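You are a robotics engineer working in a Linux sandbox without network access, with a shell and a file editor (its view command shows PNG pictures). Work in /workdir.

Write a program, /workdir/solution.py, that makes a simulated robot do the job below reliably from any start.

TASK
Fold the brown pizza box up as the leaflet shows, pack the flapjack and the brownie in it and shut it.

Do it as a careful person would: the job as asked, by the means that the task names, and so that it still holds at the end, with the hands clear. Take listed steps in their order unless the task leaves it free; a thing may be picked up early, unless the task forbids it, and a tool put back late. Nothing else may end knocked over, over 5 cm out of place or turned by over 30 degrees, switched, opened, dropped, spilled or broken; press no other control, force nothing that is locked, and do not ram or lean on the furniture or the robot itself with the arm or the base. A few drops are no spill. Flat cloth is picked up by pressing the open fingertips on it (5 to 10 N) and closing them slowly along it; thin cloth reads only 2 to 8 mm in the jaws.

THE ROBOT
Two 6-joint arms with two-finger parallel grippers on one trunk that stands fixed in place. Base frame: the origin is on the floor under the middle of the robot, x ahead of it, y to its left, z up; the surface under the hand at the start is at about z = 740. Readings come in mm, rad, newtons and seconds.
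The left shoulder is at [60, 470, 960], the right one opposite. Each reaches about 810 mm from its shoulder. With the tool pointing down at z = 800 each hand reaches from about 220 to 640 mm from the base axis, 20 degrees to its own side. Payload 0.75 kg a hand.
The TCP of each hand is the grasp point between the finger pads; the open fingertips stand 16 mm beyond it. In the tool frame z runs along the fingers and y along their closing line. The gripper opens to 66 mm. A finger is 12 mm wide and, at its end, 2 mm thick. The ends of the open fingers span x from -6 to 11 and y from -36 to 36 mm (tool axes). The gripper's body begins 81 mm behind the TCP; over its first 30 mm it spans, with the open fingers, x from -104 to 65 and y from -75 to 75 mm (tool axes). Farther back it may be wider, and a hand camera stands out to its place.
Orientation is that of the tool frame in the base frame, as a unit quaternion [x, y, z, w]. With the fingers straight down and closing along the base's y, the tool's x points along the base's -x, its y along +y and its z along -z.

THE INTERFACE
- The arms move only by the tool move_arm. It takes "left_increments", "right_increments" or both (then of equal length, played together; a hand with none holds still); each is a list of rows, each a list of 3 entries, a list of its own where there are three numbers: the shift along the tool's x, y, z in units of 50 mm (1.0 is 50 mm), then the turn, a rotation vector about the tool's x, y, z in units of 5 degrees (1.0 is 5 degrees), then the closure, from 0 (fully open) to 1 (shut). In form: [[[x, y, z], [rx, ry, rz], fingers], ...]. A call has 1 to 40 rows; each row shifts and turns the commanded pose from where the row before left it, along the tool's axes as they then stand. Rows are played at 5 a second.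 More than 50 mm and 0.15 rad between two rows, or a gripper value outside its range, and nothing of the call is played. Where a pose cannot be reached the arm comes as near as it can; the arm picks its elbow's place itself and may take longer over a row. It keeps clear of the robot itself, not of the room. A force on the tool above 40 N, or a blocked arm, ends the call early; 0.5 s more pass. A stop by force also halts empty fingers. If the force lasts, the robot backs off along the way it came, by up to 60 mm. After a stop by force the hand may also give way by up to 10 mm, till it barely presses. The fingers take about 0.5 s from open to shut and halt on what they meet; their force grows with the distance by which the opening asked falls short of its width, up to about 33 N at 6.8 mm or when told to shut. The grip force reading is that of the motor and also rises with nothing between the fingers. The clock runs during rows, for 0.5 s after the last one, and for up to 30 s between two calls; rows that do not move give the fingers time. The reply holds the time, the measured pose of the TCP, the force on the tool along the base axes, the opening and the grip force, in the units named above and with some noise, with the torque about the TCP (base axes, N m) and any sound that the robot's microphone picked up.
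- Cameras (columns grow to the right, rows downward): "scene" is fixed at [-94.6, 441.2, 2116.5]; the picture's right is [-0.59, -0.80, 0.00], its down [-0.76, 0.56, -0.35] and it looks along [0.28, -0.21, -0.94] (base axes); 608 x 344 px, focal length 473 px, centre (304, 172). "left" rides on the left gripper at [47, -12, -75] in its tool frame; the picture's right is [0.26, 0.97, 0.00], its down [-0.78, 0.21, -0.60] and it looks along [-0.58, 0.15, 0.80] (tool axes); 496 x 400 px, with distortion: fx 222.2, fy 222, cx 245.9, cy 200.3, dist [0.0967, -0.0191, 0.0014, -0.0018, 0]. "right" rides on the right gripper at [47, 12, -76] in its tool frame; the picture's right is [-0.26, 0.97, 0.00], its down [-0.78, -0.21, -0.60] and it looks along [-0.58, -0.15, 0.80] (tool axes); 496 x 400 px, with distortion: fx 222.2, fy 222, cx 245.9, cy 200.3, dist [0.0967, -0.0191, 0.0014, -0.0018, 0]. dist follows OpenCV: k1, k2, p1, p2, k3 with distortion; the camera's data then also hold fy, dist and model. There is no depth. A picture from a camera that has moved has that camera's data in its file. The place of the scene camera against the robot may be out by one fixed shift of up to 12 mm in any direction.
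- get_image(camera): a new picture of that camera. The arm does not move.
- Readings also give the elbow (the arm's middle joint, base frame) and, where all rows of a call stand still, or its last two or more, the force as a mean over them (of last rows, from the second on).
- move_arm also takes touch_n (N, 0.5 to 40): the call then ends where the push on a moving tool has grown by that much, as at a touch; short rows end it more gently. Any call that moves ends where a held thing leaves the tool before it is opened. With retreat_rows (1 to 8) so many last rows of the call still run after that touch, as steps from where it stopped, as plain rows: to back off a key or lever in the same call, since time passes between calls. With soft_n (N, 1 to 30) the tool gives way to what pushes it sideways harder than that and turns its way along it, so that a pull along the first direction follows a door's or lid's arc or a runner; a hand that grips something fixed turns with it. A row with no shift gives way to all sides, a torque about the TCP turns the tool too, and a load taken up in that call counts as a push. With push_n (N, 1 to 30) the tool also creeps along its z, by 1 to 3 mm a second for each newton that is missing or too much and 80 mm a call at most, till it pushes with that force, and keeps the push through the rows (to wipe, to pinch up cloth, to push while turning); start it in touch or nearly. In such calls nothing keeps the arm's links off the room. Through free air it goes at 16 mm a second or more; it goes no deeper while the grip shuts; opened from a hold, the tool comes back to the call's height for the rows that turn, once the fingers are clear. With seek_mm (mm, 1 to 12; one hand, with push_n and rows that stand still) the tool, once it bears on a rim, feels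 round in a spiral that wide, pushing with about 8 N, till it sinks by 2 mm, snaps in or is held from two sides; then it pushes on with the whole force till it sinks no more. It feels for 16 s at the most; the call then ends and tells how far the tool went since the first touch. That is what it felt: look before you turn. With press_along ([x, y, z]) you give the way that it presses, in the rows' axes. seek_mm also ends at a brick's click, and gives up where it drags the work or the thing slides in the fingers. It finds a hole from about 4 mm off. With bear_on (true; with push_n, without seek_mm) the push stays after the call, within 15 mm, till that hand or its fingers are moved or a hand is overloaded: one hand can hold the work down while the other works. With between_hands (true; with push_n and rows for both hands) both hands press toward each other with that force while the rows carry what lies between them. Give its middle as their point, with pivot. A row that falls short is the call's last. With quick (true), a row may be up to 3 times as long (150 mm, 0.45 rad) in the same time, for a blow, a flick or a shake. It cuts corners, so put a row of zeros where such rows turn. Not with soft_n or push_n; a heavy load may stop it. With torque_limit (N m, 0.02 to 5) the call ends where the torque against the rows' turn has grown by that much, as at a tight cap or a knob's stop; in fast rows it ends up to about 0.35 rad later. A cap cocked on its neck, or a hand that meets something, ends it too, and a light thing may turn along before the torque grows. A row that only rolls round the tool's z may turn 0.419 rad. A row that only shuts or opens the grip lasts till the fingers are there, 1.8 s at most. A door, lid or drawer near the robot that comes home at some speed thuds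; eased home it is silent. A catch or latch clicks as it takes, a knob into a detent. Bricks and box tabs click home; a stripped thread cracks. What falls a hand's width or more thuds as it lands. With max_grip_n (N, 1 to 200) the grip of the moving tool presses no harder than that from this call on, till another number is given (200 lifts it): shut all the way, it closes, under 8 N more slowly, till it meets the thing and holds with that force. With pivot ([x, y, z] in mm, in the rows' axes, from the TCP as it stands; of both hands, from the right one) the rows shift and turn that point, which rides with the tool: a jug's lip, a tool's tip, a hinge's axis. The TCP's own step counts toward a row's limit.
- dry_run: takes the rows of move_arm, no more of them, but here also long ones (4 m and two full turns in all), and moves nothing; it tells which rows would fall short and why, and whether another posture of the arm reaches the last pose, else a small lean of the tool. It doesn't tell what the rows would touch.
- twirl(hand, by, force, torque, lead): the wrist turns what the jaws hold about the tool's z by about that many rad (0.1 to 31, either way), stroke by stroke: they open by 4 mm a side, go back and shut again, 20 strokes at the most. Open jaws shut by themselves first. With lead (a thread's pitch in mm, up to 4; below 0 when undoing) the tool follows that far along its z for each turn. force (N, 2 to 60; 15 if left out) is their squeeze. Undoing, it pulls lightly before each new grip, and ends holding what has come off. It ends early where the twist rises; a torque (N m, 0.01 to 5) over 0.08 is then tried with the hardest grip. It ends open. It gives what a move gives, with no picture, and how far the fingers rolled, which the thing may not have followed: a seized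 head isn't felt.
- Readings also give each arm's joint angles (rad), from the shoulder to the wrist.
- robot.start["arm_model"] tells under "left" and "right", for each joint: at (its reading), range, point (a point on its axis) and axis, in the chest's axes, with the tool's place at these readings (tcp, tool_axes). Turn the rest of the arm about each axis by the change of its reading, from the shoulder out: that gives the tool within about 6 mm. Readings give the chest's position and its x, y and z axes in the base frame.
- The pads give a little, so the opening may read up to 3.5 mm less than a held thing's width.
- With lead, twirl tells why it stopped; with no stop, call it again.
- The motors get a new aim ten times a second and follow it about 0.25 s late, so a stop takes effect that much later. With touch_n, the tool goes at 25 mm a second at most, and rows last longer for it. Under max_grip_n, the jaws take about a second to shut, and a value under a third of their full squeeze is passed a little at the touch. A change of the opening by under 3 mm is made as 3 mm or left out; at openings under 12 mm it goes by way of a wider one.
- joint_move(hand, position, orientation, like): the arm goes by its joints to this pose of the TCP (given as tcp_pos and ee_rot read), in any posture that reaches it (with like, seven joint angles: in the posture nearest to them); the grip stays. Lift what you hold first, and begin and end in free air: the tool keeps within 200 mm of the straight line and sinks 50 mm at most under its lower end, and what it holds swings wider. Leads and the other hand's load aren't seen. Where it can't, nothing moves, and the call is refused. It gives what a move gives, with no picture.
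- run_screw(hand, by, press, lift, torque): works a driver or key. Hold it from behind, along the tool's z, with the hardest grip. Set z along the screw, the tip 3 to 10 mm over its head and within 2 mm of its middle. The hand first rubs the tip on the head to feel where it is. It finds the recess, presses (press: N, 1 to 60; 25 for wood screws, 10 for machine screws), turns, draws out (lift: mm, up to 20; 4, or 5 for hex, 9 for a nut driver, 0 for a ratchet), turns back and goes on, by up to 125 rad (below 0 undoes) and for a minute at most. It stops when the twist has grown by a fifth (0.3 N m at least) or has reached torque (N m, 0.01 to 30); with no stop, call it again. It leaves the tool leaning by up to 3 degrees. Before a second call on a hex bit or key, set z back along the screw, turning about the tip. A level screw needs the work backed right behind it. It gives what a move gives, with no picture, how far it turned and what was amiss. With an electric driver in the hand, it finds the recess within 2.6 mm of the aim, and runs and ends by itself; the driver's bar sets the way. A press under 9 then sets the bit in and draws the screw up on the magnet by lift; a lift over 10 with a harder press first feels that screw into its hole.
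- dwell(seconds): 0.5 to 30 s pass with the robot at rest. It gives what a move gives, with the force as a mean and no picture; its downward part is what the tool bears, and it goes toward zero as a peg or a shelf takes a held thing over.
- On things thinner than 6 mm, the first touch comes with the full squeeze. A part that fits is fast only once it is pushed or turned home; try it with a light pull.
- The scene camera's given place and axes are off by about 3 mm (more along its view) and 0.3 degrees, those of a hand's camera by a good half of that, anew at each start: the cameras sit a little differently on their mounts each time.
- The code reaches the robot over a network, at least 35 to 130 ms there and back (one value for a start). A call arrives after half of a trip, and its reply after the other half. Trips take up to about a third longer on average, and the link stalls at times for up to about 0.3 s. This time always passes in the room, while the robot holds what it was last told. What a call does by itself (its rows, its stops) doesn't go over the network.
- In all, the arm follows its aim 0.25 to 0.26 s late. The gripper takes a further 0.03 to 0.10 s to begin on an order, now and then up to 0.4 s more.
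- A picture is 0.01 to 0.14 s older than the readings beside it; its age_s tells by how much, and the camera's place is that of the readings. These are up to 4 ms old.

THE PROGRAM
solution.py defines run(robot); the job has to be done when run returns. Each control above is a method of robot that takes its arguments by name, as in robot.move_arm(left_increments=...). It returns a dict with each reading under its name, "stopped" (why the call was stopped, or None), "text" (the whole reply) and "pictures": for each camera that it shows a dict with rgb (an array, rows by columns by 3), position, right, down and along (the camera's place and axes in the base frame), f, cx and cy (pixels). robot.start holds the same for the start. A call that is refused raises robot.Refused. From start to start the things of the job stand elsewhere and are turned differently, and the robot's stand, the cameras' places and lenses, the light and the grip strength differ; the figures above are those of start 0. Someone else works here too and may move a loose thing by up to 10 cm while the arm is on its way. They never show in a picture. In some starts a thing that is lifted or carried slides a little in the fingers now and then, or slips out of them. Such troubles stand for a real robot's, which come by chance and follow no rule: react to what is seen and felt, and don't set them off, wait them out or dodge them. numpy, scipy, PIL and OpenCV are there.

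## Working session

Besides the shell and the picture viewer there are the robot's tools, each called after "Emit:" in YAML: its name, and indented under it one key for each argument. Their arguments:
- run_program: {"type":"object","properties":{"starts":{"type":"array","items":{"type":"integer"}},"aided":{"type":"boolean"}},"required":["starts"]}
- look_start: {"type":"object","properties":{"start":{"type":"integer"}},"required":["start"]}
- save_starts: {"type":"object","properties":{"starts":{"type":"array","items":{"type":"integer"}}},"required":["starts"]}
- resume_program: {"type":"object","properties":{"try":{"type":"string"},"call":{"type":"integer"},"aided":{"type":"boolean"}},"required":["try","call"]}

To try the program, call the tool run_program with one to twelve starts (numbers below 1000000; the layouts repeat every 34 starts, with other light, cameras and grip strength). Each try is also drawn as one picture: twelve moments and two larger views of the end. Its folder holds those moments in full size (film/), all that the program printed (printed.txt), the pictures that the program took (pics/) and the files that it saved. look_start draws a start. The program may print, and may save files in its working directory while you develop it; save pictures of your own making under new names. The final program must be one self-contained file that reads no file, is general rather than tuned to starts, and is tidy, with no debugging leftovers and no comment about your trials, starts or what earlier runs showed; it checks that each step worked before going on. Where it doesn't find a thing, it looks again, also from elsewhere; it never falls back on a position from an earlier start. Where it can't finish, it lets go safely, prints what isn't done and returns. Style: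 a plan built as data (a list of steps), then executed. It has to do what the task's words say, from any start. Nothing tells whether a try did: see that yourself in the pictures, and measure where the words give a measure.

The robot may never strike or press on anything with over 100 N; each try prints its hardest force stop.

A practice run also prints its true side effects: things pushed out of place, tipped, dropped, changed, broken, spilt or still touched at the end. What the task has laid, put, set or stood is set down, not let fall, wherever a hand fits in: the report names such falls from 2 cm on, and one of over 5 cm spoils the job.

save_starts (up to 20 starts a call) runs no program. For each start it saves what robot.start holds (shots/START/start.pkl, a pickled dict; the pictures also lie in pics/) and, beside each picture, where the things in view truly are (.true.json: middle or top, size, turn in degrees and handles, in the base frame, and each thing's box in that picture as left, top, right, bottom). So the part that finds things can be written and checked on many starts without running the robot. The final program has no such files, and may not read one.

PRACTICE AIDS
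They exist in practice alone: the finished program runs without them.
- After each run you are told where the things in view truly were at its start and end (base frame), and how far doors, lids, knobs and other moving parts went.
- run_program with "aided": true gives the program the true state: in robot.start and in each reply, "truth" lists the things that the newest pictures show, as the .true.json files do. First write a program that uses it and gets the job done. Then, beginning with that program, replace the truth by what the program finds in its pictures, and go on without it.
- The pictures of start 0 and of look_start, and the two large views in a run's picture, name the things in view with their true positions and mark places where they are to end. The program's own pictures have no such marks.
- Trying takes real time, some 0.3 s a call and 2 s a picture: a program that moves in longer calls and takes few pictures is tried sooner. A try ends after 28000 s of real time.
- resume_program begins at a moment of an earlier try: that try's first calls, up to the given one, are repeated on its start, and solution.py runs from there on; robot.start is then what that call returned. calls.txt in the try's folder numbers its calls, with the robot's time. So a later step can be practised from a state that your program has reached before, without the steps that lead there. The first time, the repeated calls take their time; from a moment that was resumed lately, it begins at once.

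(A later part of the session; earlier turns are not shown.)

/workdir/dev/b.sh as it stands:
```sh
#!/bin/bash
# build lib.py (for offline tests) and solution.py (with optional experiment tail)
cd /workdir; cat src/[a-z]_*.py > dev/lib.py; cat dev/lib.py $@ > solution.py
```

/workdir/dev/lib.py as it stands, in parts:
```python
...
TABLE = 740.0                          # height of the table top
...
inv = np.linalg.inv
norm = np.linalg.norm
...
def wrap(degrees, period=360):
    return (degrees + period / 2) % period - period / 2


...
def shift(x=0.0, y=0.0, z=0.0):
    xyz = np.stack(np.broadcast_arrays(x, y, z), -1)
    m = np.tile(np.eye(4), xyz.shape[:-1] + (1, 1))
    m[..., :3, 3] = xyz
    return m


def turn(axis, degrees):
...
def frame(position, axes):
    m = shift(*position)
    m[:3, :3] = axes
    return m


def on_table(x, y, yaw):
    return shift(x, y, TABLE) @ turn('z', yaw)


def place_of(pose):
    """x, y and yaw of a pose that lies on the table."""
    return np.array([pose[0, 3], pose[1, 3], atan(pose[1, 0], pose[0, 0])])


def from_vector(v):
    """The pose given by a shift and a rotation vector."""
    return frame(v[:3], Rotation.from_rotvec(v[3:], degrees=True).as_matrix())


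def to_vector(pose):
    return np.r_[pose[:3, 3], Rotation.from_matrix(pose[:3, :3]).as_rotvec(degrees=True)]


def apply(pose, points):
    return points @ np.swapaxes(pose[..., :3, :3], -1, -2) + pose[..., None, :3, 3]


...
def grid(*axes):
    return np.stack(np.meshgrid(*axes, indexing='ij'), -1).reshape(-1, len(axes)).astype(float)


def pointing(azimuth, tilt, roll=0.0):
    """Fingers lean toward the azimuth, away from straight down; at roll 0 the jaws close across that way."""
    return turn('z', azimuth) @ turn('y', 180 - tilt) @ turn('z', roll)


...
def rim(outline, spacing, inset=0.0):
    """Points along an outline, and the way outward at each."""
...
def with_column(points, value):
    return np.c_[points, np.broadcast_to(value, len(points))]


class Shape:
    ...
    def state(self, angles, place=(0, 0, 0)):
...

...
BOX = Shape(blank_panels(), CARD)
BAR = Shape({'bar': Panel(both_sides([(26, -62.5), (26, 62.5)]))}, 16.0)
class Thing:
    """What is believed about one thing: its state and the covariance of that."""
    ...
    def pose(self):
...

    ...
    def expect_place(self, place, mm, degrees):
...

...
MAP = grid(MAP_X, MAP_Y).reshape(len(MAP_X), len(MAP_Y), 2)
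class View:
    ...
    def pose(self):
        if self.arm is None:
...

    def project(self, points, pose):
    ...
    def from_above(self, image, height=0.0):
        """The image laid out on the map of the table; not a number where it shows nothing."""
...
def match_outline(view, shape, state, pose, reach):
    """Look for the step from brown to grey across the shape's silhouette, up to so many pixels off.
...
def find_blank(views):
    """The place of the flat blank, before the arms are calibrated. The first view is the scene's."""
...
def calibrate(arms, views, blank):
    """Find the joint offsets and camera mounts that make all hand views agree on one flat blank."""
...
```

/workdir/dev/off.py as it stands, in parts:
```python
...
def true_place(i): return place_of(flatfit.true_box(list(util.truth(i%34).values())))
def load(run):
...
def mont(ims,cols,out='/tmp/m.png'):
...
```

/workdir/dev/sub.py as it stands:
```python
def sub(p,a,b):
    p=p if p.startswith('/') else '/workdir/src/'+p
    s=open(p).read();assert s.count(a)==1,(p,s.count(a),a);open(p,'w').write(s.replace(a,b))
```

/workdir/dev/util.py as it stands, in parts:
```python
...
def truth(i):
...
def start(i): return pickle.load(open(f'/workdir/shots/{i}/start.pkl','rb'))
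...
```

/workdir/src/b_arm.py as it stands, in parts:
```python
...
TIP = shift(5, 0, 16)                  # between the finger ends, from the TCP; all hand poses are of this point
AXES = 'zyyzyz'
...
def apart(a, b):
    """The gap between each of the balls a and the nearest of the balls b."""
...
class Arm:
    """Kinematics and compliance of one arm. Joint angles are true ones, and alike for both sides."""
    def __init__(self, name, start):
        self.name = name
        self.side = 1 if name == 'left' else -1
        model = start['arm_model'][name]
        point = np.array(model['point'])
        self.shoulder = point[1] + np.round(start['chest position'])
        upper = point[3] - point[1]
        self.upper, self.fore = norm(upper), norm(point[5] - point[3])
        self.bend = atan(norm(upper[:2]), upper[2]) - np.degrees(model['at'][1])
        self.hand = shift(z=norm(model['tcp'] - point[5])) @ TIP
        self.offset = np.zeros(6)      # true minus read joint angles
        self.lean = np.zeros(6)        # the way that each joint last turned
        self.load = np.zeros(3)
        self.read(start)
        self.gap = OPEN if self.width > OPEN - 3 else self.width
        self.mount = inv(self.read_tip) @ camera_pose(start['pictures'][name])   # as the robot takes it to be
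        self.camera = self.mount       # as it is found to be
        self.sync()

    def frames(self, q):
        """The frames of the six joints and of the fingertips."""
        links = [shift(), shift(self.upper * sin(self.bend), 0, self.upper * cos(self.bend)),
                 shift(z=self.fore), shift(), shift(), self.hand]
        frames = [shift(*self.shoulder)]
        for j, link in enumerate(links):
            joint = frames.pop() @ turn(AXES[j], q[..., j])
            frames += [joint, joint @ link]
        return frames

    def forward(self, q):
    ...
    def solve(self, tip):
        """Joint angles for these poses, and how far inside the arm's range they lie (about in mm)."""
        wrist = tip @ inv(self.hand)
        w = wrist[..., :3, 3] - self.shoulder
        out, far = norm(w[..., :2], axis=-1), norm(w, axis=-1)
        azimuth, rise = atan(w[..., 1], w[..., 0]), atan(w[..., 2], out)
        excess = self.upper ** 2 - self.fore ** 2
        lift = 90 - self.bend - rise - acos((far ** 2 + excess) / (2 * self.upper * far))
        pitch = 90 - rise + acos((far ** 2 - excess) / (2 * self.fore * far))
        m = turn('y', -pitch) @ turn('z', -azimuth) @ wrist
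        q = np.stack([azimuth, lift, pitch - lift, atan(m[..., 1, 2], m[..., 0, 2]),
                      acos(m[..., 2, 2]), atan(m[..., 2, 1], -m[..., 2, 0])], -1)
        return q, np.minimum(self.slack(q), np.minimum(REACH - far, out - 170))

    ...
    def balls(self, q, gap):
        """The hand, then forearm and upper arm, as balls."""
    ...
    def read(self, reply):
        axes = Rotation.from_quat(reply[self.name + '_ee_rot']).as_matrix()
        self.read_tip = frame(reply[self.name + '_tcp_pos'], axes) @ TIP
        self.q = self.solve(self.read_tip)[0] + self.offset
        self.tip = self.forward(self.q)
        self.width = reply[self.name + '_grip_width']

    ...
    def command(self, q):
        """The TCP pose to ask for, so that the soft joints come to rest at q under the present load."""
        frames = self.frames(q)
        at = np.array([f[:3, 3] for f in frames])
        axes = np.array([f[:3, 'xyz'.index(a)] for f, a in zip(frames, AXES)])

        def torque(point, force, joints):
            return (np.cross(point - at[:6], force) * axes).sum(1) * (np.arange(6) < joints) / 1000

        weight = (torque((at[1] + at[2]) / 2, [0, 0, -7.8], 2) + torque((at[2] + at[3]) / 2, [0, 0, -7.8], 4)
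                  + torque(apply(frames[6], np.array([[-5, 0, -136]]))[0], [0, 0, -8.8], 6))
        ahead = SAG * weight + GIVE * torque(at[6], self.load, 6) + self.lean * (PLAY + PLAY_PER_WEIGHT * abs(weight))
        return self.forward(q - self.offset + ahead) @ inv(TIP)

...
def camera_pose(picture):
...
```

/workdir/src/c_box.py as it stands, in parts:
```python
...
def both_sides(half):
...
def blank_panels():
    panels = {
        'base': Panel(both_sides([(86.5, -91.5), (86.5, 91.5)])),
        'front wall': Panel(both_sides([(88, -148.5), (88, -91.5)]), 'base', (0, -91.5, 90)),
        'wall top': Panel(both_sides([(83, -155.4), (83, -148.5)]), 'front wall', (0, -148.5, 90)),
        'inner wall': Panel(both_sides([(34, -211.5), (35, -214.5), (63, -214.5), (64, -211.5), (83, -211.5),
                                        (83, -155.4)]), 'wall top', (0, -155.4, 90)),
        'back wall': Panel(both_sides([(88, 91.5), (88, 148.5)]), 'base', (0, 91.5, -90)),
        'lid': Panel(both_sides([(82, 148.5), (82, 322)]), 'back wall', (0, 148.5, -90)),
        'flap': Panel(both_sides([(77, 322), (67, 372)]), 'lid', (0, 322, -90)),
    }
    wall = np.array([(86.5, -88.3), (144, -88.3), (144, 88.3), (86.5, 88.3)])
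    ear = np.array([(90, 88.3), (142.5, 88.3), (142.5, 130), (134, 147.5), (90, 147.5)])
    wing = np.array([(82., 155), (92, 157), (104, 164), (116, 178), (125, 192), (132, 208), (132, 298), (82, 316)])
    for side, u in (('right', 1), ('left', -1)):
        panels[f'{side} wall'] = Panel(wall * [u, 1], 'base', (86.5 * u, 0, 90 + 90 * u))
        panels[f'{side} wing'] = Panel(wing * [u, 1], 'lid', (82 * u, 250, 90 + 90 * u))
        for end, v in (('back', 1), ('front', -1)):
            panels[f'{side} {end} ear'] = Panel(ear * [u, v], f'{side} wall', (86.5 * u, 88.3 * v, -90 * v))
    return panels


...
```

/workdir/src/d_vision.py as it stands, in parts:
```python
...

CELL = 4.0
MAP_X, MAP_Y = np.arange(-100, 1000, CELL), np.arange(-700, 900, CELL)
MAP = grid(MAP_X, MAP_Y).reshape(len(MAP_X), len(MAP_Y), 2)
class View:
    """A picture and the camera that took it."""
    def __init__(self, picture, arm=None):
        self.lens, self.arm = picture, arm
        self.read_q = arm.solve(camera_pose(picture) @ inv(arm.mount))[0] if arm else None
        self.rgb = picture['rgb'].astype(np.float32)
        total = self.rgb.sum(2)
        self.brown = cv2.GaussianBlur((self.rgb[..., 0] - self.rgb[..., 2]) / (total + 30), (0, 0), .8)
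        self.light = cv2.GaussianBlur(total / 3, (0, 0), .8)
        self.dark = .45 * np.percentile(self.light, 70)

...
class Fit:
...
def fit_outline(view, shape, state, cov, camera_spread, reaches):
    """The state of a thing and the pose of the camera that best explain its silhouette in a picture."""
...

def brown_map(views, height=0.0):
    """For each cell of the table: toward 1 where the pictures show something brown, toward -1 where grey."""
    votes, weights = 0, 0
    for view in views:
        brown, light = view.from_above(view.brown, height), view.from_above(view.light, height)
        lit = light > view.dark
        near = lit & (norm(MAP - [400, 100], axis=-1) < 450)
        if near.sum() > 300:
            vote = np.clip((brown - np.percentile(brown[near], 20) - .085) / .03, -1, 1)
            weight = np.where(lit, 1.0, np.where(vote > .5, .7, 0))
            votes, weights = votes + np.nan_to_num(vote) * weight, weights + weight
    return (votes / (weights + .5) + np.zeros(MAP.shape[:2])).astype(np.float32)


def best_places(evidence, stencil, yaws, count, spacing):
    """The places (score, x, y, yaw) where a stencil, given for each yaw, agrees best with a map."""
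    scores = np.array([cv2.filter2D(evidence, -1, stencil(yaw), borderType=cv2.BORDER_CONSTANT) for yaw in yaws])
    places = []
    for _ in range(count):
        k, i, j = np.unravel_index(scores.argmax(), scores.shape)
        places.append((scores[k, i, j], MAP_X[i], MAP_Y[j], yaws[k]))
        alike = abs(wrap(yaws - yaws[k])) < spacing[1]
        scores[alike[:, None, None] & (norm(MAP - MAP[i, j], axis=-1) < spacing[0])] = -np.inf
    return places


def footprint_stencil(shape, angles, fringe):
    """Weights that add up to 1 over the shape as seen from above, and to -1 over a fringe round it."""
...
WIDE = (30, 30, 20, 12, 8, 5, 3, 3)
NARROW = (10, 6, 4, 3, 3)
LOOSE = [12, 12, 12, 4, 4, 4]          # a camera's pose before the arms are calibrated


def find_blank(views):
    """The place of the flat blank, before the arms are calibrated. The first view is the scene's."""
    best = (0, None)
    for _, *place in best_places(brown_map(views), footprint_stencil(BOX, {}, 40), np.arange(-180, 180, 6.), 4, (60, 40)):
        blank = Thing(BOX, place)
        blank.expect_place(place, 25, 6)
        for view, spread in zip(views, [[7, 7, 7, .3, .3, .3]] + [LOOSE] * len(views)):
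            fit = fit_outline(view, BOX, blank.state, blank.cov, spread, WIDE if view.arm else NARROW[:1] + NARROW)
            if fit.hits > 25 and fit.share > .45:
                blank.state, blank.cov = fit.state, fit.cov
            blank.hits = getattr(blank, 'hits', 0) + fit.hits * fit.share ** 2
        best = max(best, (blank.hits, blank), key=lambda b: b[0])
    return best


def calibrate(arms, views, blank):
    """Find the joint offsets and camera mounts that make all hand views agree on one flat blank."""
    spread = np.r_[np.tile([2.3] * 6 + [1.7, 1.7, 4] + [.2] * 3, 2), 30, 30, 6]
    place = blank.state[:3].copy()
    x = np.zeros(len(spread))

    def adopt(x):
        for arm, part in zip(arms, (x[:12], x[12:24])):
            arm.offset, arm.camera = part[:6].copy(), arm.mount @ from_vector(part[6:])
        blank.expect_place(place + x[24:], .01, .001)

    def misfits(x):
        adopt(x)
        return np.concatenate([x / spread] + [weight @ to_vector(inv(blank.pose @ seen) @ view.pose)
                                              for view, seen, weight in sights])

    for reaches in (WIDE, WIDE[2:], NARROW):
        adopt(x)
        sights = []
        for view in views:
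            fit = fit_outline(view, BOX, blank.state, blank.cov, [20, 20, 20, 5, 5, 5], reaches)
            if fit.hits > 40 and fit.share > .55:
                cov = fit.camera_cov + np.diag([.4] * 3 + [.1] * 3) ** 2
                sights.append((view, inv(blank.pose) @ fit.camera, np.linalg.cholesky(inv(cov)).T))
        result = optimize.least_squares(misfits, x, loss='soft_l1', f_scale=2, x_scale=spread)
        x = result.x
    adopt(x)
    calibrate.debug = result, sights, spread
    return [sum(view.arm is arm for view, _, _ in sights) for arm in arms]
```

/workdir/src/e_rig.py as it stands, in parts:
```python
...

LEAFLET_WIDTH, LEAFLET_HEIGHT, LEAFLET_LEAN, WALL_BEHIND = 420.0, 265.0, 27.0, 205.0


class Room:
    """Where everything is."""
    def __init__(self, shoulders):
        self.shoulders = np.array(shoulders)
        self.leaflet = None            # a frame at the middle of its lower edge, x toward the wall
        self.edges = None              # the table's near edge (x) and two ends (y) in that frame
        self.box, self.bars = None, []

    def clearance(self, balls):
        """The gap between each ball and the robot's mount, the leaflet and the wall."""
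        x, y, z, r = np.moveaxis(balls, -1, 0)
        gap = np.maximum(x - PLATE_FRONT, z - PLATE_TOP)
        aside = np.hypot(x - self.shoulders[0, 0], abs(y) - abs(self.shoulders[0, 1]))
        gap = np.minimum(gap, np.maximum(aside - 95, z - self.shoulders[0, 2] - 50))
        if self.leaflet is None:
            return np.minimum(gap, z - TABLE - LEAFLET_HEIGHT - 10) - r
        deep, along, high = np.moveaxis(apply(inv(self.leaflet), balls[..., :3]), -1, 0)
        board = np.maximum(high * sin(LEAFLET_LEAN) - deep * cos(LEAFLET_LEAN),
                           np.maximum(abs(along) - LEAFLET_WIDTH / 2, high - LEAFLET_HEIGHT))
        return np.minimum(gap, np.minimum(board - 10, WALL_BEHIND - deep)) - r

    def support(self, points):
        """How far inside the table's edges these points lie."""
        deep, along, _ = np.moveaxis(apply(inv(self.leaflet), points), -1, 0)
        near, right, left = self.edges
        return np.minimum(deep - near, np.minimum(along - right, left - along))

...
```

```bash
cd /workdir
cat > /tmp/c1.py <<'E'
from off import *
out=[];res_all=[]
for run in sorted(glob.glob('runs/04[56]_start*/views.pkl')):
    run=run[:-10];i=int(run.split('start')[1]);rig,views=load(run)
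    h,b=find_blank(views[:3]);hv=[v for v in views if v.arm]
    calibrate(rig.arms,hv,b);res,sights,spread=calibrate.debug
    for v,seen,w in sights:
        pts,owner,o,tg=match_outline(v,BOX,b.state,b.pose@seen,3)
        parts=BOX.parts(b.state)[owner];W=apply(parts,pts[:,None])[:,0]
        u=v.project(W,b.pose@seen);d=((tg-u)*o).sum(1)
        idx=cdist(pts[:,:2],BOX.rim).argmin(1)
        for k in range(len(idx)):
            cand=np.where((BOX.owner==owner[k])&(norm(BOX.rim-pts[k,:2],axis=1)<.01))[0];idx[k]=cand[0]
        u2=v.project(apply(b.pose,with_column(pts[:,:2]+BOX.normal[idx],pts[:,2])),b.pose@seen);sc=((u2-u)*o).sum(1)
        res_all.append(np.c_[idx,d,sc,pts[:,2],np.full(len(d),i)])
    for a in rig.arms: out.append((i,a,[(v.read_q,seen,w) for v,seen,w in sights if v.arm is a],true_place(i)))
pickle.dump((out,np.vstack(res_all)),open('/tmp/cal4.pkl','wb'))
E
./py /tmp/c1.py; cat > /tmp/c2.py <<'E'
from off import *
out,r=pickle.load(open('/tmp/cal4.pkl','rb'))
r=r[np.isfinite(r[:,1])&(abs(r[:,1])<2)]
print('px bias top',np.median(r[r[:,3]>0,1]),'bottom',np.median(r[r[:,3]==0,1]),'by start',[round(np.median(r[r[:,4]==i,1]),2) for i in np.unique(r[:,4])])
for k,n in enumerate(BOX.names):
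    if n.startswith('left'): continue
    s='';
    for j in np.where(BOX.owner==k)[0]:
        if BOX.rim[j,0]<0: continue
        jm=np.where(norm(BOX.rim*[-1,1]-BOX.rim[j],axis=1)+norm(BOX.normal*[-1,1]-BOX.normal[j],axis=1)<.5)[0]
        m=np.isin(r[:,0],np.r_[j,jm])
        if m.sum()>25 and (j%2==0 or 'wing' in n): s+=f' {BOX.rim[j,0]:.0f},{BOX.rim[j,1]:.0f}:{(r[m,1]*r[m,2]).sum()/(r[m,2]**2).sum():+.1f}'
    print(n,s)
E
./py /tmp/c2.py
```

```text
px bias top 0.012210925399220723 bottom -0.008091694319076503 by start [np.float64(0.01), np.float64(0.01), np.float64(0.01), np.float64(0.01), np.float64(0.0), np.float64(0.01), np.float64(0.01), np.float64(0.02), np.float64(0.0), np.float64(-0.0), np.float64(0.02)]
base 
front wall 
wall top 
inner wall  38,-214:-0.2 49,-214:-0.2 60,-214:-0.4 71,-212:-0.2 80,-212:-0.3 83,-203:-1.2 83,-193:-0.6 83,-183:-0.1 83,-173:+0.3 83,-163:+0.8 5,-212:-0.1 15,-212:-0.2 26,-212:+0.0
back wall 
lid  82,151:+2.2 82,319:+1.4
flap  76,325:+1.1 74,335:+0.6 72,345:+0.2 71,354:-0.1 69,364:-0.4 64,372:-0.5 54,372:-0.1 44,372:-0.1 34,372:-0.1 25,372:-0.0 15,372:-0.0 5,372:-0.0
right wall  144,-80:+0.1 144,-70:+0.2 144,-60:+0.3 144,-50:+0.2 144,-40:+0.2 144,-30:+0.2 144,-20:+0.2 144,-10:+0.2 144,-0:+0.2 144,10:+0.2 144,20:+0.2 144,30:+0.2 144,40:+0.2 144,50:+0.2 144,60:+0.1 144,70:+0.2 144,80:+0.1
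right wing  89,156:+0.6 95,159:+0.3 98,160:+0.2 101,162:-0.1 106,166:-0.5 110,171:-0.3 114,176:-0.6 118,181:-0.9 120,185:-0.8 123,189:-1.0 126,195:-1.1 128,200:-0.8 131,205:-0.6 132,211:-0.3 132,216:-0.0 132,221:+0.0 132,226:-0.0 132,231:-0.0 132,236:+0.0 132,241:-0.0 132,246:+0.0 132,251:-0.0 132,255:-0.0 132,260:-0.0 132,265:+0.0 132,270:+0.1 132,275:+0.1 132,280:+0.1 132,285:+0.1 132,290:-0.1 132,295:-0.4 129,299:-1.3 124,301:-1.1 119,303:-0.8 114,304:-0.6 109,306:-0.4 105,308:-0.3 100,310:-0.2 95,311:-0.1 90,313:+0.1 85,315:+0.7
right back ear  142,91:+0.2 142,101:-0.2 142,112:-0.1 142,122:-0.1 141,133:-1.0 137,141:-1.1 131,148:+0.0 122,148:+0.6 112,148:+0.7 103,148:+0.8 93,148:+0.6
right front ear  142,-96:-0.2 142,-107:-0.1 142,-117:-0.2 142,-127:-0.6 139,-137:-1.1 135,-145:-1.3 126,-148:+0.8 117,-148:+0.8 107,-148:+0.9 98,-148:+0.9
```

```bash
cd /workdir; ./py - <<'E'
from sub import sub
sub('c_box.py',"""(64, -211.5), (83, -211.5),
                                        (83, -155.4)])""","""(64, -211.5), (81.4, -211.5),
                                        (84.2, -155.4)])""")
sub('c_box.py',"both_sides([(83, -155.4), (83, -148.5)])","both_sides([(84.2, -155.4), (84.2, -148.5)])")
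sub('c_box.py',"both_sides([(77, 322), (67, 372)])","both_sides([(78.3, 322), (66.4, 372)])")
sub('c_box.py',"both_sides([(82, 148.5), (82, 322)])","both_sides([(83.5, 148.5), (83.5, 322)])")
sub('c_box.py',"[(86.5, -88.3), (144, -88.3), (144, 88.3), (86.5, 88.3)]","[(86.5, -88.3), (144.2, -88.3), (144.2, 88.3), (86.5, 88.3)]")
sub('c_box.py',"[(90, 88.3), (142.5, 88.3), (142.5, 130), (134, 147.5), (90, 147.5)]","[(89, 88.3), (142.4, 88.3), (142.4, 126.5), (132.5, 148.2), (89, 148.2)]")
sub('c_box.py',"np.array([(82., 155), (92, 157), (104, 164), (116, 178), (125, 192), (132, 208), (132, 298), (82, 316)])","np.array([(82, 154), (92, 156.7), (104, 164.3), (115.5, 178.5), (124, 192.5), (132, 209.5), (132, 296.5),\n                     (82, 316.3)])")
E
dev/b.sh; ./py /tmp/c1.py; cat > /tmp/c2.py <<'E'
from off import *
out,r=pickle.load(open('/tmp/cal4.pkl','rb'))
def grav(a,q):
    frames=a.frames(q);at=np.array([f[:3,3] for f in frames]);axes=np.array([f[:3,'xyz'.index(x)] for f,x in zip(frames,AXES)])
    t=lambda p,f,j:(np.cross(p-at[:6],f)*axes).sum(1)*(np.arange(6)<j)/1000
    return t((at[1]+at[2])/2,[0,0,-7.8],2)+t((at[2]+at[3])/2,[0,0,-7.8],4)+t(apply(frames[6],np.array([[-5,0,-136]]))[0],[0,0,-8.8],6)
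def fit(variant,verbose=False):
    tot=0;ev=0;X=[]
    for i,a,S,tp in out:
        B=on_table(*tp);G=[grav(a,q) for q,_,_ in S];up,fo=a.upper,a.fore
        pri=np.r_[[2.3]*6,1.7,1.7,4,.2,.2,.2, [.3,.3,.3,.01,.01,.08],[1e-3]*6,[1e-3]*2,[1e-3]*6]
        if 'shift' in variant: pri[12:15]=4
        if 'tilt' in variant: pri[15:17]=.4
        if 'flex' in variant: pri[[19,20,21,22,23]]=[.15,.2,.5,.5,.5]
        if 'len' in variant: pri[24:26]=2
        if 'scale' in variant: pri[26:32]=.01
        if 'q1' in variant: pri[26]=.01
        def f(x):
            a.upper,a.fore=up+x[24],fo+x[25];base=shift(*a.shoulder)@from_vector(x[12:18])@shift(*-a.shoulder)
            return np.concatenate([x/pri]+[w@to_vector(inv(B@seen)@base@a.forward(q*(1+x[26:32])+x[:6]+x[18:24]*g)@a.mount@from_vector(x[6:12])) for (q,seen,w),g in zip(S,G)])
        res=optimize.least_squares(f,np.zeros(32),x_scale=pri,max_nfev=8);a.upper,a.fore=up,fo
        J=res.jac*pri;tot+=res.cost;ev+=res.cost+.5*np.linalg.slogdet(J.T@J)[1];X.append(res.x)
    X=np.array(X);print(variant,'cost',round(tot),'evid',round(ev))
    if verbose: np.set_printoptions(precision=2);print(X.mean(0)[12:]);print(X.std(0)[12:]);print(X.std(0)[:12])
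for v in sys.argv[1:]: fit(v,v.endswith('v'))
E
./py /tmp/c2.py none shift tilt flexv & ./py /tmp/c2.py len scalev shift+tilt+v; wait
```

```text
len cost 332 evid 1034
scalev cost 301 evid 1156
[ 0.02 -0.01  0.    0.   -0.   -0.    0.    0.    0.   -0.   -0.   -0.   -0.    0.    0.   -0.   -0.    0.   -0.   -0.  ]
[0.16 0.12 0.05 0.   0.   0.   0.   0.   0.   0.   0.   0.   0.   0.   0.   0.01 0.   0.   0.   0.  ]
[0.99 0.5  0.55 2.58 1.22 2.34 1.04 1.03 2.65 0.13 0.13 0.1 ]
shift+tilt+v cost 170 evid 945
[ 0.06  0.01  0.12 -0.04 -0.11 -0.    0.    0.    0.    0.   -0.   -0.   -0.    0.    0.   -0.    0.   -0.   -0.   -0.  ]
[4.3  2.46 1.05 0.21 0.21 0.   0.   0.   0.   0.   0.   0.   0.   0.   0.   0.   0.   0.   0.   0.  ]
[0.78 0.23 0.39 2.59 1.48 2.37 0.98 0.91 1.98 0.09 0.06 0.04]
none cost 396 evid 1068
shift cost 211 evid 949
tilt cost 330 evid 1042
flexv cost 332 evid 1075
[ 0.01 -0.02  0.    0.   -0.   -0.   -0.   -0.    0.01 -0.02 -0.05 -0.   -0.    0.    0.   -0.   -0.   -0.    0.   -0.  ]
[0.19 0.13 0.06 0.   0.   0.   0.   0.05 0.06 0.31 0.21 0.   0.   0.   0.   0.   0.   0.   0.   0.  ]
[0.98 0.62 0.57 2.58 1.45 2.34 1.06 1.05 2.91 0.12 0.13 0.1 ]
```

```bash
cd /workdir; ./py - <<'E'
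from sub import sub
sub('b_arm.py',"        self.offset = np.zeros(6)      # true minus read joint angles\n","        self.offset = np.zeros(6)      # true minus read joint angles\n        self.seat = np.eye(4)          # takes the arm from where it should be mounted to where it is\n")
sub('b_arm.py',"frames = [shift(*self.shoulder)]","frames = [self.seat @ shift(*self.shoulder)]")
sub('b_arm.py',"wrist = tip @ inv(self.hand)","wrist = inv(self.seat) @ tip @ inv(self.hand)")
sub('b_arm.py',"self.solve(self.read_tip)[0] + self.offset","self.solve(self.seat @ self.read_tip)[0] + self.offset")
sub('b_arm.py',"return self.forward(q - self.offset + ahead) @ inv(TIP)","return inv(self.seat) @ self.forward(q - self.offset + ahead) @ inv(TIP)")
sub('d_vision.py',"arm.solve(camera_pose(picture) @ inv(arm.mount))","arm.solve(arm.seat @ camera_pose(picture) @ inv(arm.mount))")
sub('d_vision.py',"""    spread = np.r_[np.tile([2.3] * 6 + [1.7, 1.7, 4] + [.2] * 3, 2), 30, 30, 6]
""","""    joints, camera, seat = [1, .4, .55, 3, 1.8, 3], [1.3, 1.3, 3, .15, .15, .15], [4.5, 4.5, 1.5, .25, .25]
    spread = np.r_[np.tile(joints + camera + seat, 2), 30, 30, 6]
""")
sub('d_vision.py',"""        for arm, part in zip(arms, (x[:12], x[12:24])):
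            arm.offset, arm.camera = part[:6].copy(), arm.mount @ from_vector(part[6:])
        blank.expect_place(place + x[24:], .01, .001)""","""        for arm, part in zip(arms, x[:-3].reshape(2, -1)):
            arm.offset, arm.camera = part[:6].copy(), arm.mount @ from_vector(part[6:12])
            arm.seat = shift(*arm.shoulder) @ from_vector(np.r_[part[12:], 0]) @ shift(*-arm.shoulder)
        blank.expect_place(place + x[-3:], .01, .001)""")
sub('d_vision.py',"calibrate.debug = result, sights, spread","calibrate.debug = result, sights, spread, adopt")
E
dev/b.sh; cat > /tmp/a.py <<'E'
from off import *
for run in sorted(glob.glob('runs/04[56]_start*/views.pkl')):
    run=run[:-10];i=int(run.split('start')[1]);rig,views=load(run)
    t0=time.time();h,b=find_blank(views[:3]);hv=[v for v in views if v.arm]
    n=calibrate(rig.arms,hv,b);res,sights,spread,adopt=calibrate.debug
    cov=inv(res.jac.T@res.jac);L=np.linalg.cholesky(cov);rng=np.random.default_rng(0)
    print(i,n,'t',round(time.time()-t0,1),'cost',round(res.cost),'box err',b.state[:3]-true_place(i),end='')
    qs=[a.solve(shift(400,0,745)@pointing(-a.side*50,20,60))[0]-a.offset for a in rig.arms];E=[]
    for k in range(100):
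        adopt(res.x+L@rng.normal(size=len(L)));E.append([(inv(b.pose)@a.forward(q+a.offset))[:3,3] for a,q in zip(rig.arms,qs)])
    print(' tip sd',np.std(E,0).ravel())
E
./py /tmp/a.py
```

```text
24 [7, 7] t 6.5 cost 14 box err [ 2.7  1.4 -0.2] tip sd [1.4 0.9 1.3 0.8 0.8 0.8]
7 [7, 6] t 5.7 cost 16 box err [-1.7 -2.3 -0.3] tip sd [0.9 1.8 1.6 1.5 1.4 1.3]
0 [7, 7] t 6.0 cost 17 box err [-4.4  7.   1.1] tip sd [1.2 0.7 1.1 0.8 0.8 1.1]
1 [7, 7] t 6.0 cost 12 box err [2.1 2.7 0.2] tip sd [0.7 0.9 1.  0.8 0.6 1.1]
12 [7, 7] t 6.0 cost 18 box err [-7.4  1.1  0.3] tip sd [0.7 0.6 1.  0.5 0.7 1.2]
15 [7, 6] t 6.1 cost 18 box err [ 4.7 -4.6 -0.2] tip sd [0.9 0.9 1.1 1.  1.  1.3]
19 [7, 6] t 5.5 cost 11 box err [-2.3  0.7  0.2] tip sd [1.  0.7 1.2 1.5 1.  1.6]
21 [7, 6] t 5.3 cost 19 box err [-3.2  2.2  0.8] tip sd [1.4 0.8 1.2 1.6 1.2 1.4]
30 [7, 7] t 5.7 cost 9 box err [-0.3  1.4 -0.1] tip sd [0.8 0.6 1.  0.6 0.7 1.1]
32 [7, 6] t 5.0 cost 13 box err [-0.9 -1.4  0.4] tip sd [1.3 0.9 1.4 1.4 1.1 1.4]
4 [7, 6] t 5.1 cost 23 box err [ 4.1 -1.2  0.2] tip sd [1.2 1.1 1.3 1.5 1.1 1.5]
```

```bash
cd /workdir; cat > /tmp/c3.py <<'E'
from off import *
for run in sorted(glob.glob('runs/04[56]_start*/views.pkl')):
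    run=run[:-10];i=int(run.split('start')[1]);rig,views=load(run)
    h,b=find_blank(views[:3]);hv=[v for v in views if v.arm]
    calibrate(rig.arms,hv,b)
    pickle.dump(([(a.offset,a.camera,a.seat) for a in rig.arms],b.state[:3]),open(run+'/cal.pkl','wb'))
E
./py /tmp/c3.py; cat >> dev/off.py <<'E'
def loadcal(run):
    rig,views=load(run);c,p=pickle.load(open(run+'/cal.pkl','rb'))
    for a,(o,cam,s) in zip(rig.arms,c): a.offset,a.camera,a.seat=o,cam,s
    rig.room.box=Thing(BOX,p);return rig,views
RUNS=sorted(r[:-8] for r in glob.glob('runs/04[56]_start*/cal.pkl'))
E
cat > /tmp/a.py <<'E'
from off import *
import warnings;warnings.simplefilter('ignore')
ims=[]
for run in RUNS[:8]:
    rig,views=loadcal(run);st=[]
    near=(ndimage.distance_transform_edt(cdist(MAP.reshape(-1,2),rig.room.box.balls()[:,:2]).min(1).reshape(MAP.shape[:2])>25)<12)
    for v in views:
        m=v.from_above(v.rgb);m[~(v.from_above(v.light)>v.dark)]=np.nan
        g=near&(v.from_above(v.brown)<np.nanpercentile(v.from_above(v.brown)[near],30))&np.isfinite(m[...,0])
        if g.sum()>50: st.append(m/np.median(m[g],0))
    M=np.nanmedian(st,0);im=(np.nan_to_num(M)*110).clip(0,255).astype(np.uint8)[::-1,::-1,::-1]
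    c=np.nan_to_num((M[...,0]-M[...,2])/M.sum(-1))[::-1,::-1]
    ims+=[im,np.repeat((c*1500+100).clip(0,255).astype(np.uint8)[...,None],3,2)]
mont(ims,4)
E
./py /tmp/a.py
```

```text
(no output)
```

View /tmp/m.png

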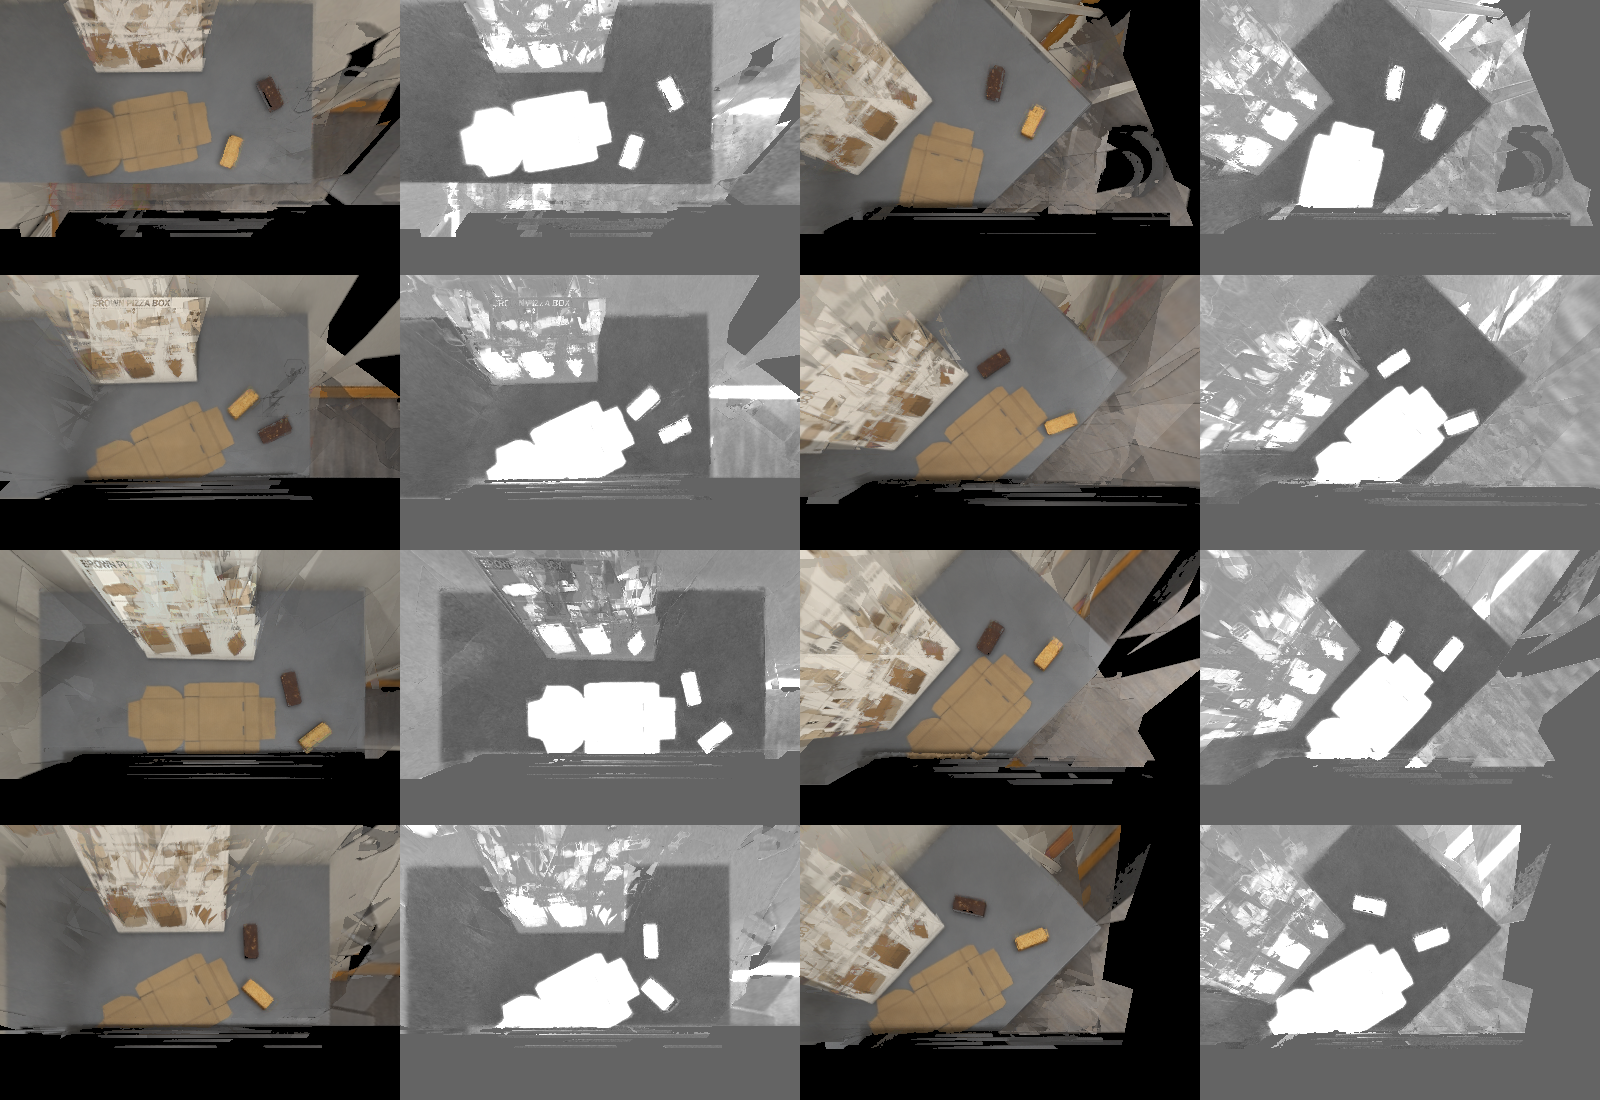

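```bash
cd /workdir; ./py - <<'E'
p='/workdir/src/d_vision.py';s=open(p).read()
a=s.index('def brown_map');b=s.index('def best_places')
s=s[:a]+'''def table_map(views, height=0.0):
    """Colours on the map, as multiples of the table's own; not a number where no picture shows anything."""
    layers = [np.full(MAP.shape[:2] + (3,), np.nan)]
    for view in views:
        brown, light, rgb = (view.from_above(image, height) for image in (view.brown, view.light, view.rgb))
        lit = (light > view.dark) & (norm(MAP - [400, 100], axis=-1) < 450)
        if lit.sum() > 300:
            grey = np.percentile(brown[lit], 20)
            shown = (light > view.dark) | (brown > grey + .1)
            layers.append(np.where(shown[..., None], rgb / np.median(rgb[lit & (brown <= grey + .01)], 0), np.nan))
    layers = np.sort(layers, 0)
    count = np.isfinite(layers).sum(0, keepdims=True)
    return sum(np.take_along_axis(layers, k, 0)[0] for k in (count // 2, (count - 1) // 2)) / 2


def brownness(colours):
    return (colours[..., 0] - colours[..., 2]) / colours.sum(-1)


def vote(values, level, width):
    """From -1 well below the level to 1 well above it, and 0 where nothing is known."""
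    return np.nan_to_num(np.clip((values - level) / width, -1, 1)).astype(np.float32)


'''+s[b:]
a=s.index('def find_blank');b=s.index('def calibrate')
s=s[:a]+'''def find_blank(views):
    """The flat blank as seen before the arms are calibrated, or None. The first view is the scene's."""
    evidence = vote(brownness(table_map(views)), .09, .03)
    best, most = None, 60
    for _, *place in best_places(evidence, footprint_stencil(BOX, {}, 40), np.arange(-180, 180, 6.), 4, (60, 40)):
        blank, score = Thing(BOX, place), 0
        blank.expect_place(place, 25, 6)
        for view in views:
            fit = fit_outline(view, BOX, blank.state, blank.cov, *((LOOSE, WIDE) if view.arm else (SCENE, NARROW)))
            score += fit.hits * fit.share ** 2
            if fit.hits > 25 and fit.share > .45:
                blank.state, blank.cov = fit.state, fit.cov
        if score > most:
            best, most = blank, score
    return best


def find_leaflet(colours):
    """A frame at the middle of the leaflet's lower edge, or None."""
    def stencil(yaw):
        cells = grid(*[np.arange(-70, 71) * CELL] * 2)
        deep, along = (cells @ turn('z', yaw)[:2, :2]).T
        within = abs(along) < LEAFLET_WIDTH / 2
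        paper = within & (deep > 0) & (deep < 14)
        front = within & (deep < 0) & (deep > -24)
        ends = ~within & (abs(along) < LEAFLET_WIDTH / 2 + 50) & (abs(deep) < 14)
        return (paper / paper.sum() - (front / front.sum() + ends / ends.sum()) / 2).reshape(141, 141).astype(np.float32)

    score, *place = best_places(vote(colours[..., 2], 1.25, .2), stencil, np.arange(-90, 91, 1.5), 1, (0, 0))[0]
    find_leaflet.score = score
    return on_table(*place) if score > 1.2 else None


def find_edges(colours, leaflet, blank):
    """The table's near and far edge and its two ends, in the leaflet's frame."""
    grey = ndimage.binary_opening(ndimage.median_filter(np.nan_to_num(brownness(colours), nan=1), 3) < .025, iterations=3)
    labels = ndimage.label(grey & (colours[..., 2] < 1.3))[0]
    beside = apart(with_column(with_column(MAP.reshape(-1, 2), TABLE), 0), blank.balls()).reshape(labels.shape) < 40
    top = np.isin(labels, np.flatnonzero(np.bincount(labels[beside]) > 30)) & (labels > 0)
    deep, along, _ = apply(inv(leaflet), with_column(MAP[top], TABLE)).T
    return np.r_[np.percentile(deep, [.3, 99.5]), np.percentile(along, [.5, 99.5])]


def find_bars(views, room, count):
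    """Up to so many bars that lie on the table outside the box."""
    cells = with_column(MAP.reshape(-1, 2), TABLE)
    deep, along, _ = apply(inv(room.leaflet), cells).T
    hidden = (deep > -5) & (abs(along) < LEAFLET_WIDTH / 2 + deep / 3) | (room.support(cells) < -25)
    hidden |= apart(with_column(cells, 0), room.box.balls() * [1, 1, 0, 1] + [0, 0, TABLE, 0]) < 16
    evidence = vote(brownness(table_map(views, BAR.thickness / 2)), .075, .03)
    evidence[hidden.reshape(evidence.shape)] = -1
    bars = []
    for score, *place in best_places(evidence, footprint_stencil(BAR, {}, 16), np.arange(-90, 90, 6.), count, (50, 181)):
        bar = Thing(BAR, place)
        bar.expect_place(place, 8, 6)
        if score > 1 and sum(track(view, bar) for view in views if view.arm):
            bars.append(bar)
        find_bars.score = score
    return bars


def track(view, thing, reaches=NARROW):
    """Correct the belief about a thing by a picture. Tells whether the picture shows it where it was thought to be."""
    fit = fit_outline(view, thing.shape, thing.state, thing.cov, TIGHT, reaches)
    if fit.hits < 20 or fit.share < .55:
        return False
    thing.state, thing.cov = fit.state, fit.cov
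    return True


'''+s[b:]
s=s.replace("LOOSE = [12, 12, 12, 4, 4, 4]          # a camera's pose before the arms are calibrated\n","""SCENE = [7, 7, 7, .3, .3, .3]          # how far a camera's pose may be out: the scene's,
LOOSE = [12, 12, 12, 4, 4, 4]          # a hand's before its arm is calibrated,
TIGHT = [1, 1, 1, .2, .2, .2]          # and after
""").replace("NARROW = (10, 6, 4, 3, 3)","NARROW = (10, 10, 6, 4, 3, 3)")
s=s.replace("CELL = 4.0\n","LEAFLET_WIDTH, LEAFLET_HEIGHT, LEAFLET_LEAN = 420.0, 265.0, 27.0\nCELL = 4.0\n")
open(p,'w').write(s)
from sub import sub
sub('e_rig.py',"LEAFLET_WIDTH, LEAFLET_HEIGHT, LEAFLET_LEAN, WALL_BEHIND = 420.0, 265.0, 27.0, 205.0\n\n\n","\n")
sub('e_rig.py',"WALL_BEHIND - deep","self.edges[1] - deep")
sub('e_rig.py',"the table's near edge (x) and two ends (y)","the table's near and far edge (x) and its two ends (y)")
sub('e_rig.py',"near, right, left = self.edges\n        return np.minimum(deep - near, np.minimum(along - right, left - along))","near, far, right, left = self.edges\n        return np.minimum(np.minimum(deep - near, far - deep), np.minimum(along - right, left - along))")
E
dev/b.sh; cat > /tmp/a.py <<'E'
from off import *
for run in RUNS:
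    rig,views=loadcal(run);i=int(run.split('start')[1]);t=util.truth(i);room=rig.room;t0=time.time()
    c=table_map(views);room.leaflet=find_leaflet(c);room.edges=find_edges(c,room.leaflet,room.box);bars=find_bars(views,room,2)
    l=t.get('leaflet');e=''
    if l: e=place_of(inv(on_table(*l['centre'][:2],l['yaw']+90)@shift(-96.5))@room.leaflet)
    T=np.array([[*t[k]['centre'][:2],t[k]['yaw']] for k in('flapjack','brownie')]);be=[]
    for b in bars:
        d=b.state[:3]-T;d[:,2]=wrap(d[:,2],180);be.append(d[norm(d,axis=1).argmin()])
    print(i,round(find_leaflet.score,2),e,room.edges,round(find_bars.score,2),*be,round(time.time()-t0,1))
E
./py /tmp/a.py & cat > /tmp/b.py <<'E'
from off import *
o=[]
for i in range(34):
    s=util.start(i);arms=[Arm(h,s) for h in('left','right')]
    b=find_blank([View(s['pictures']['scene'])]+[View(s['pictures'][a.name],a) for a in arms])
    o.append(None if b is None else int(norm(b.state[:3]-true_place(i))))
print(o)
E
./py /tmp/b.py; wait
```

```text
24 1.83  [-448.  268. -652.  588.] 1.74 [1.2 0.9 0.1] [ 3.  -3.2 -0.9] 4.5
7 1.71 [ 5.3  0.7 -0. ] [-475.2  248.9 -650.5  492.1] 1.63 [ 0.1 -4.9  0.2] [-1.2 -5.3 -0.3] 4.0
0 1.66 [-2.5 12.   1.5] [-447.8  255.2 -654.1  576.5] 1.51 [4.8 5.4 1.5] [ 1.7 10.3  1. ] 3.3
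1 1.8 [ 8.8  4.2 -0. ] [-605.3  254.6 -650.5  574.2] 1.74 [5.4 2.4 0.5] [ 2.6  1.7 -0.6] 3.5
12 1.87  [-412.  276. -652.  640.] 1.54 [-5.1  1.1 -0.1] [-6.5 -0.9  0.7] 4.4
15 1.81 [ 5.1 -9.2  0.5] [-468.4  243.2 -633.   576.2] 1.59 [ 7.4 -5.6 -0.4] [ 5.8 -6.  -0.4] 3.3
19 1.95 [3.5 5.  0. ] [-432.  260. -632.  652.] 1.59 [ 0.6 -0.8  0.3] [-0.7 -0.9  0.3] 4.5
21 1.67 [7.5 7.2 0.5] [-466.2  252.6 -645.2  485.1] 1.61 [4.9 7.9 1.1] [3.2 2.8 1. ] 4.0
30 1.95 [1.5 1.  0. ] [-432.  268. -672.  628.] 1.06 [ 0.6 -0.2 -0.5] [-1.6 -0.6 -0.4] 3.7
32 1.35 [ 3.2 -1.8  2. ] [-466.7  268.7 -687.3  152.7] 1.73 [ 2.2 -0.6  0.4] [ 1.8 -2.7  0.5] 5.2
4 1.71 [ 6.6 -3.4  0.5] [-522.1  249.7 -625.2  520.1] 1.56 [ 6.4 -1.4 -1.3] [ 6.7 -2.6 -0.9] 3.8
[4, 1, 4, 3, 4, 3, 6, 4, 3, 5, 4, 4, 10, 0, 0, 9, 4, 4, 1, 5, 5, 1, 0, 5, 5, 6, 1, 3, 8, 6, 3, 3, 2, 3]
```

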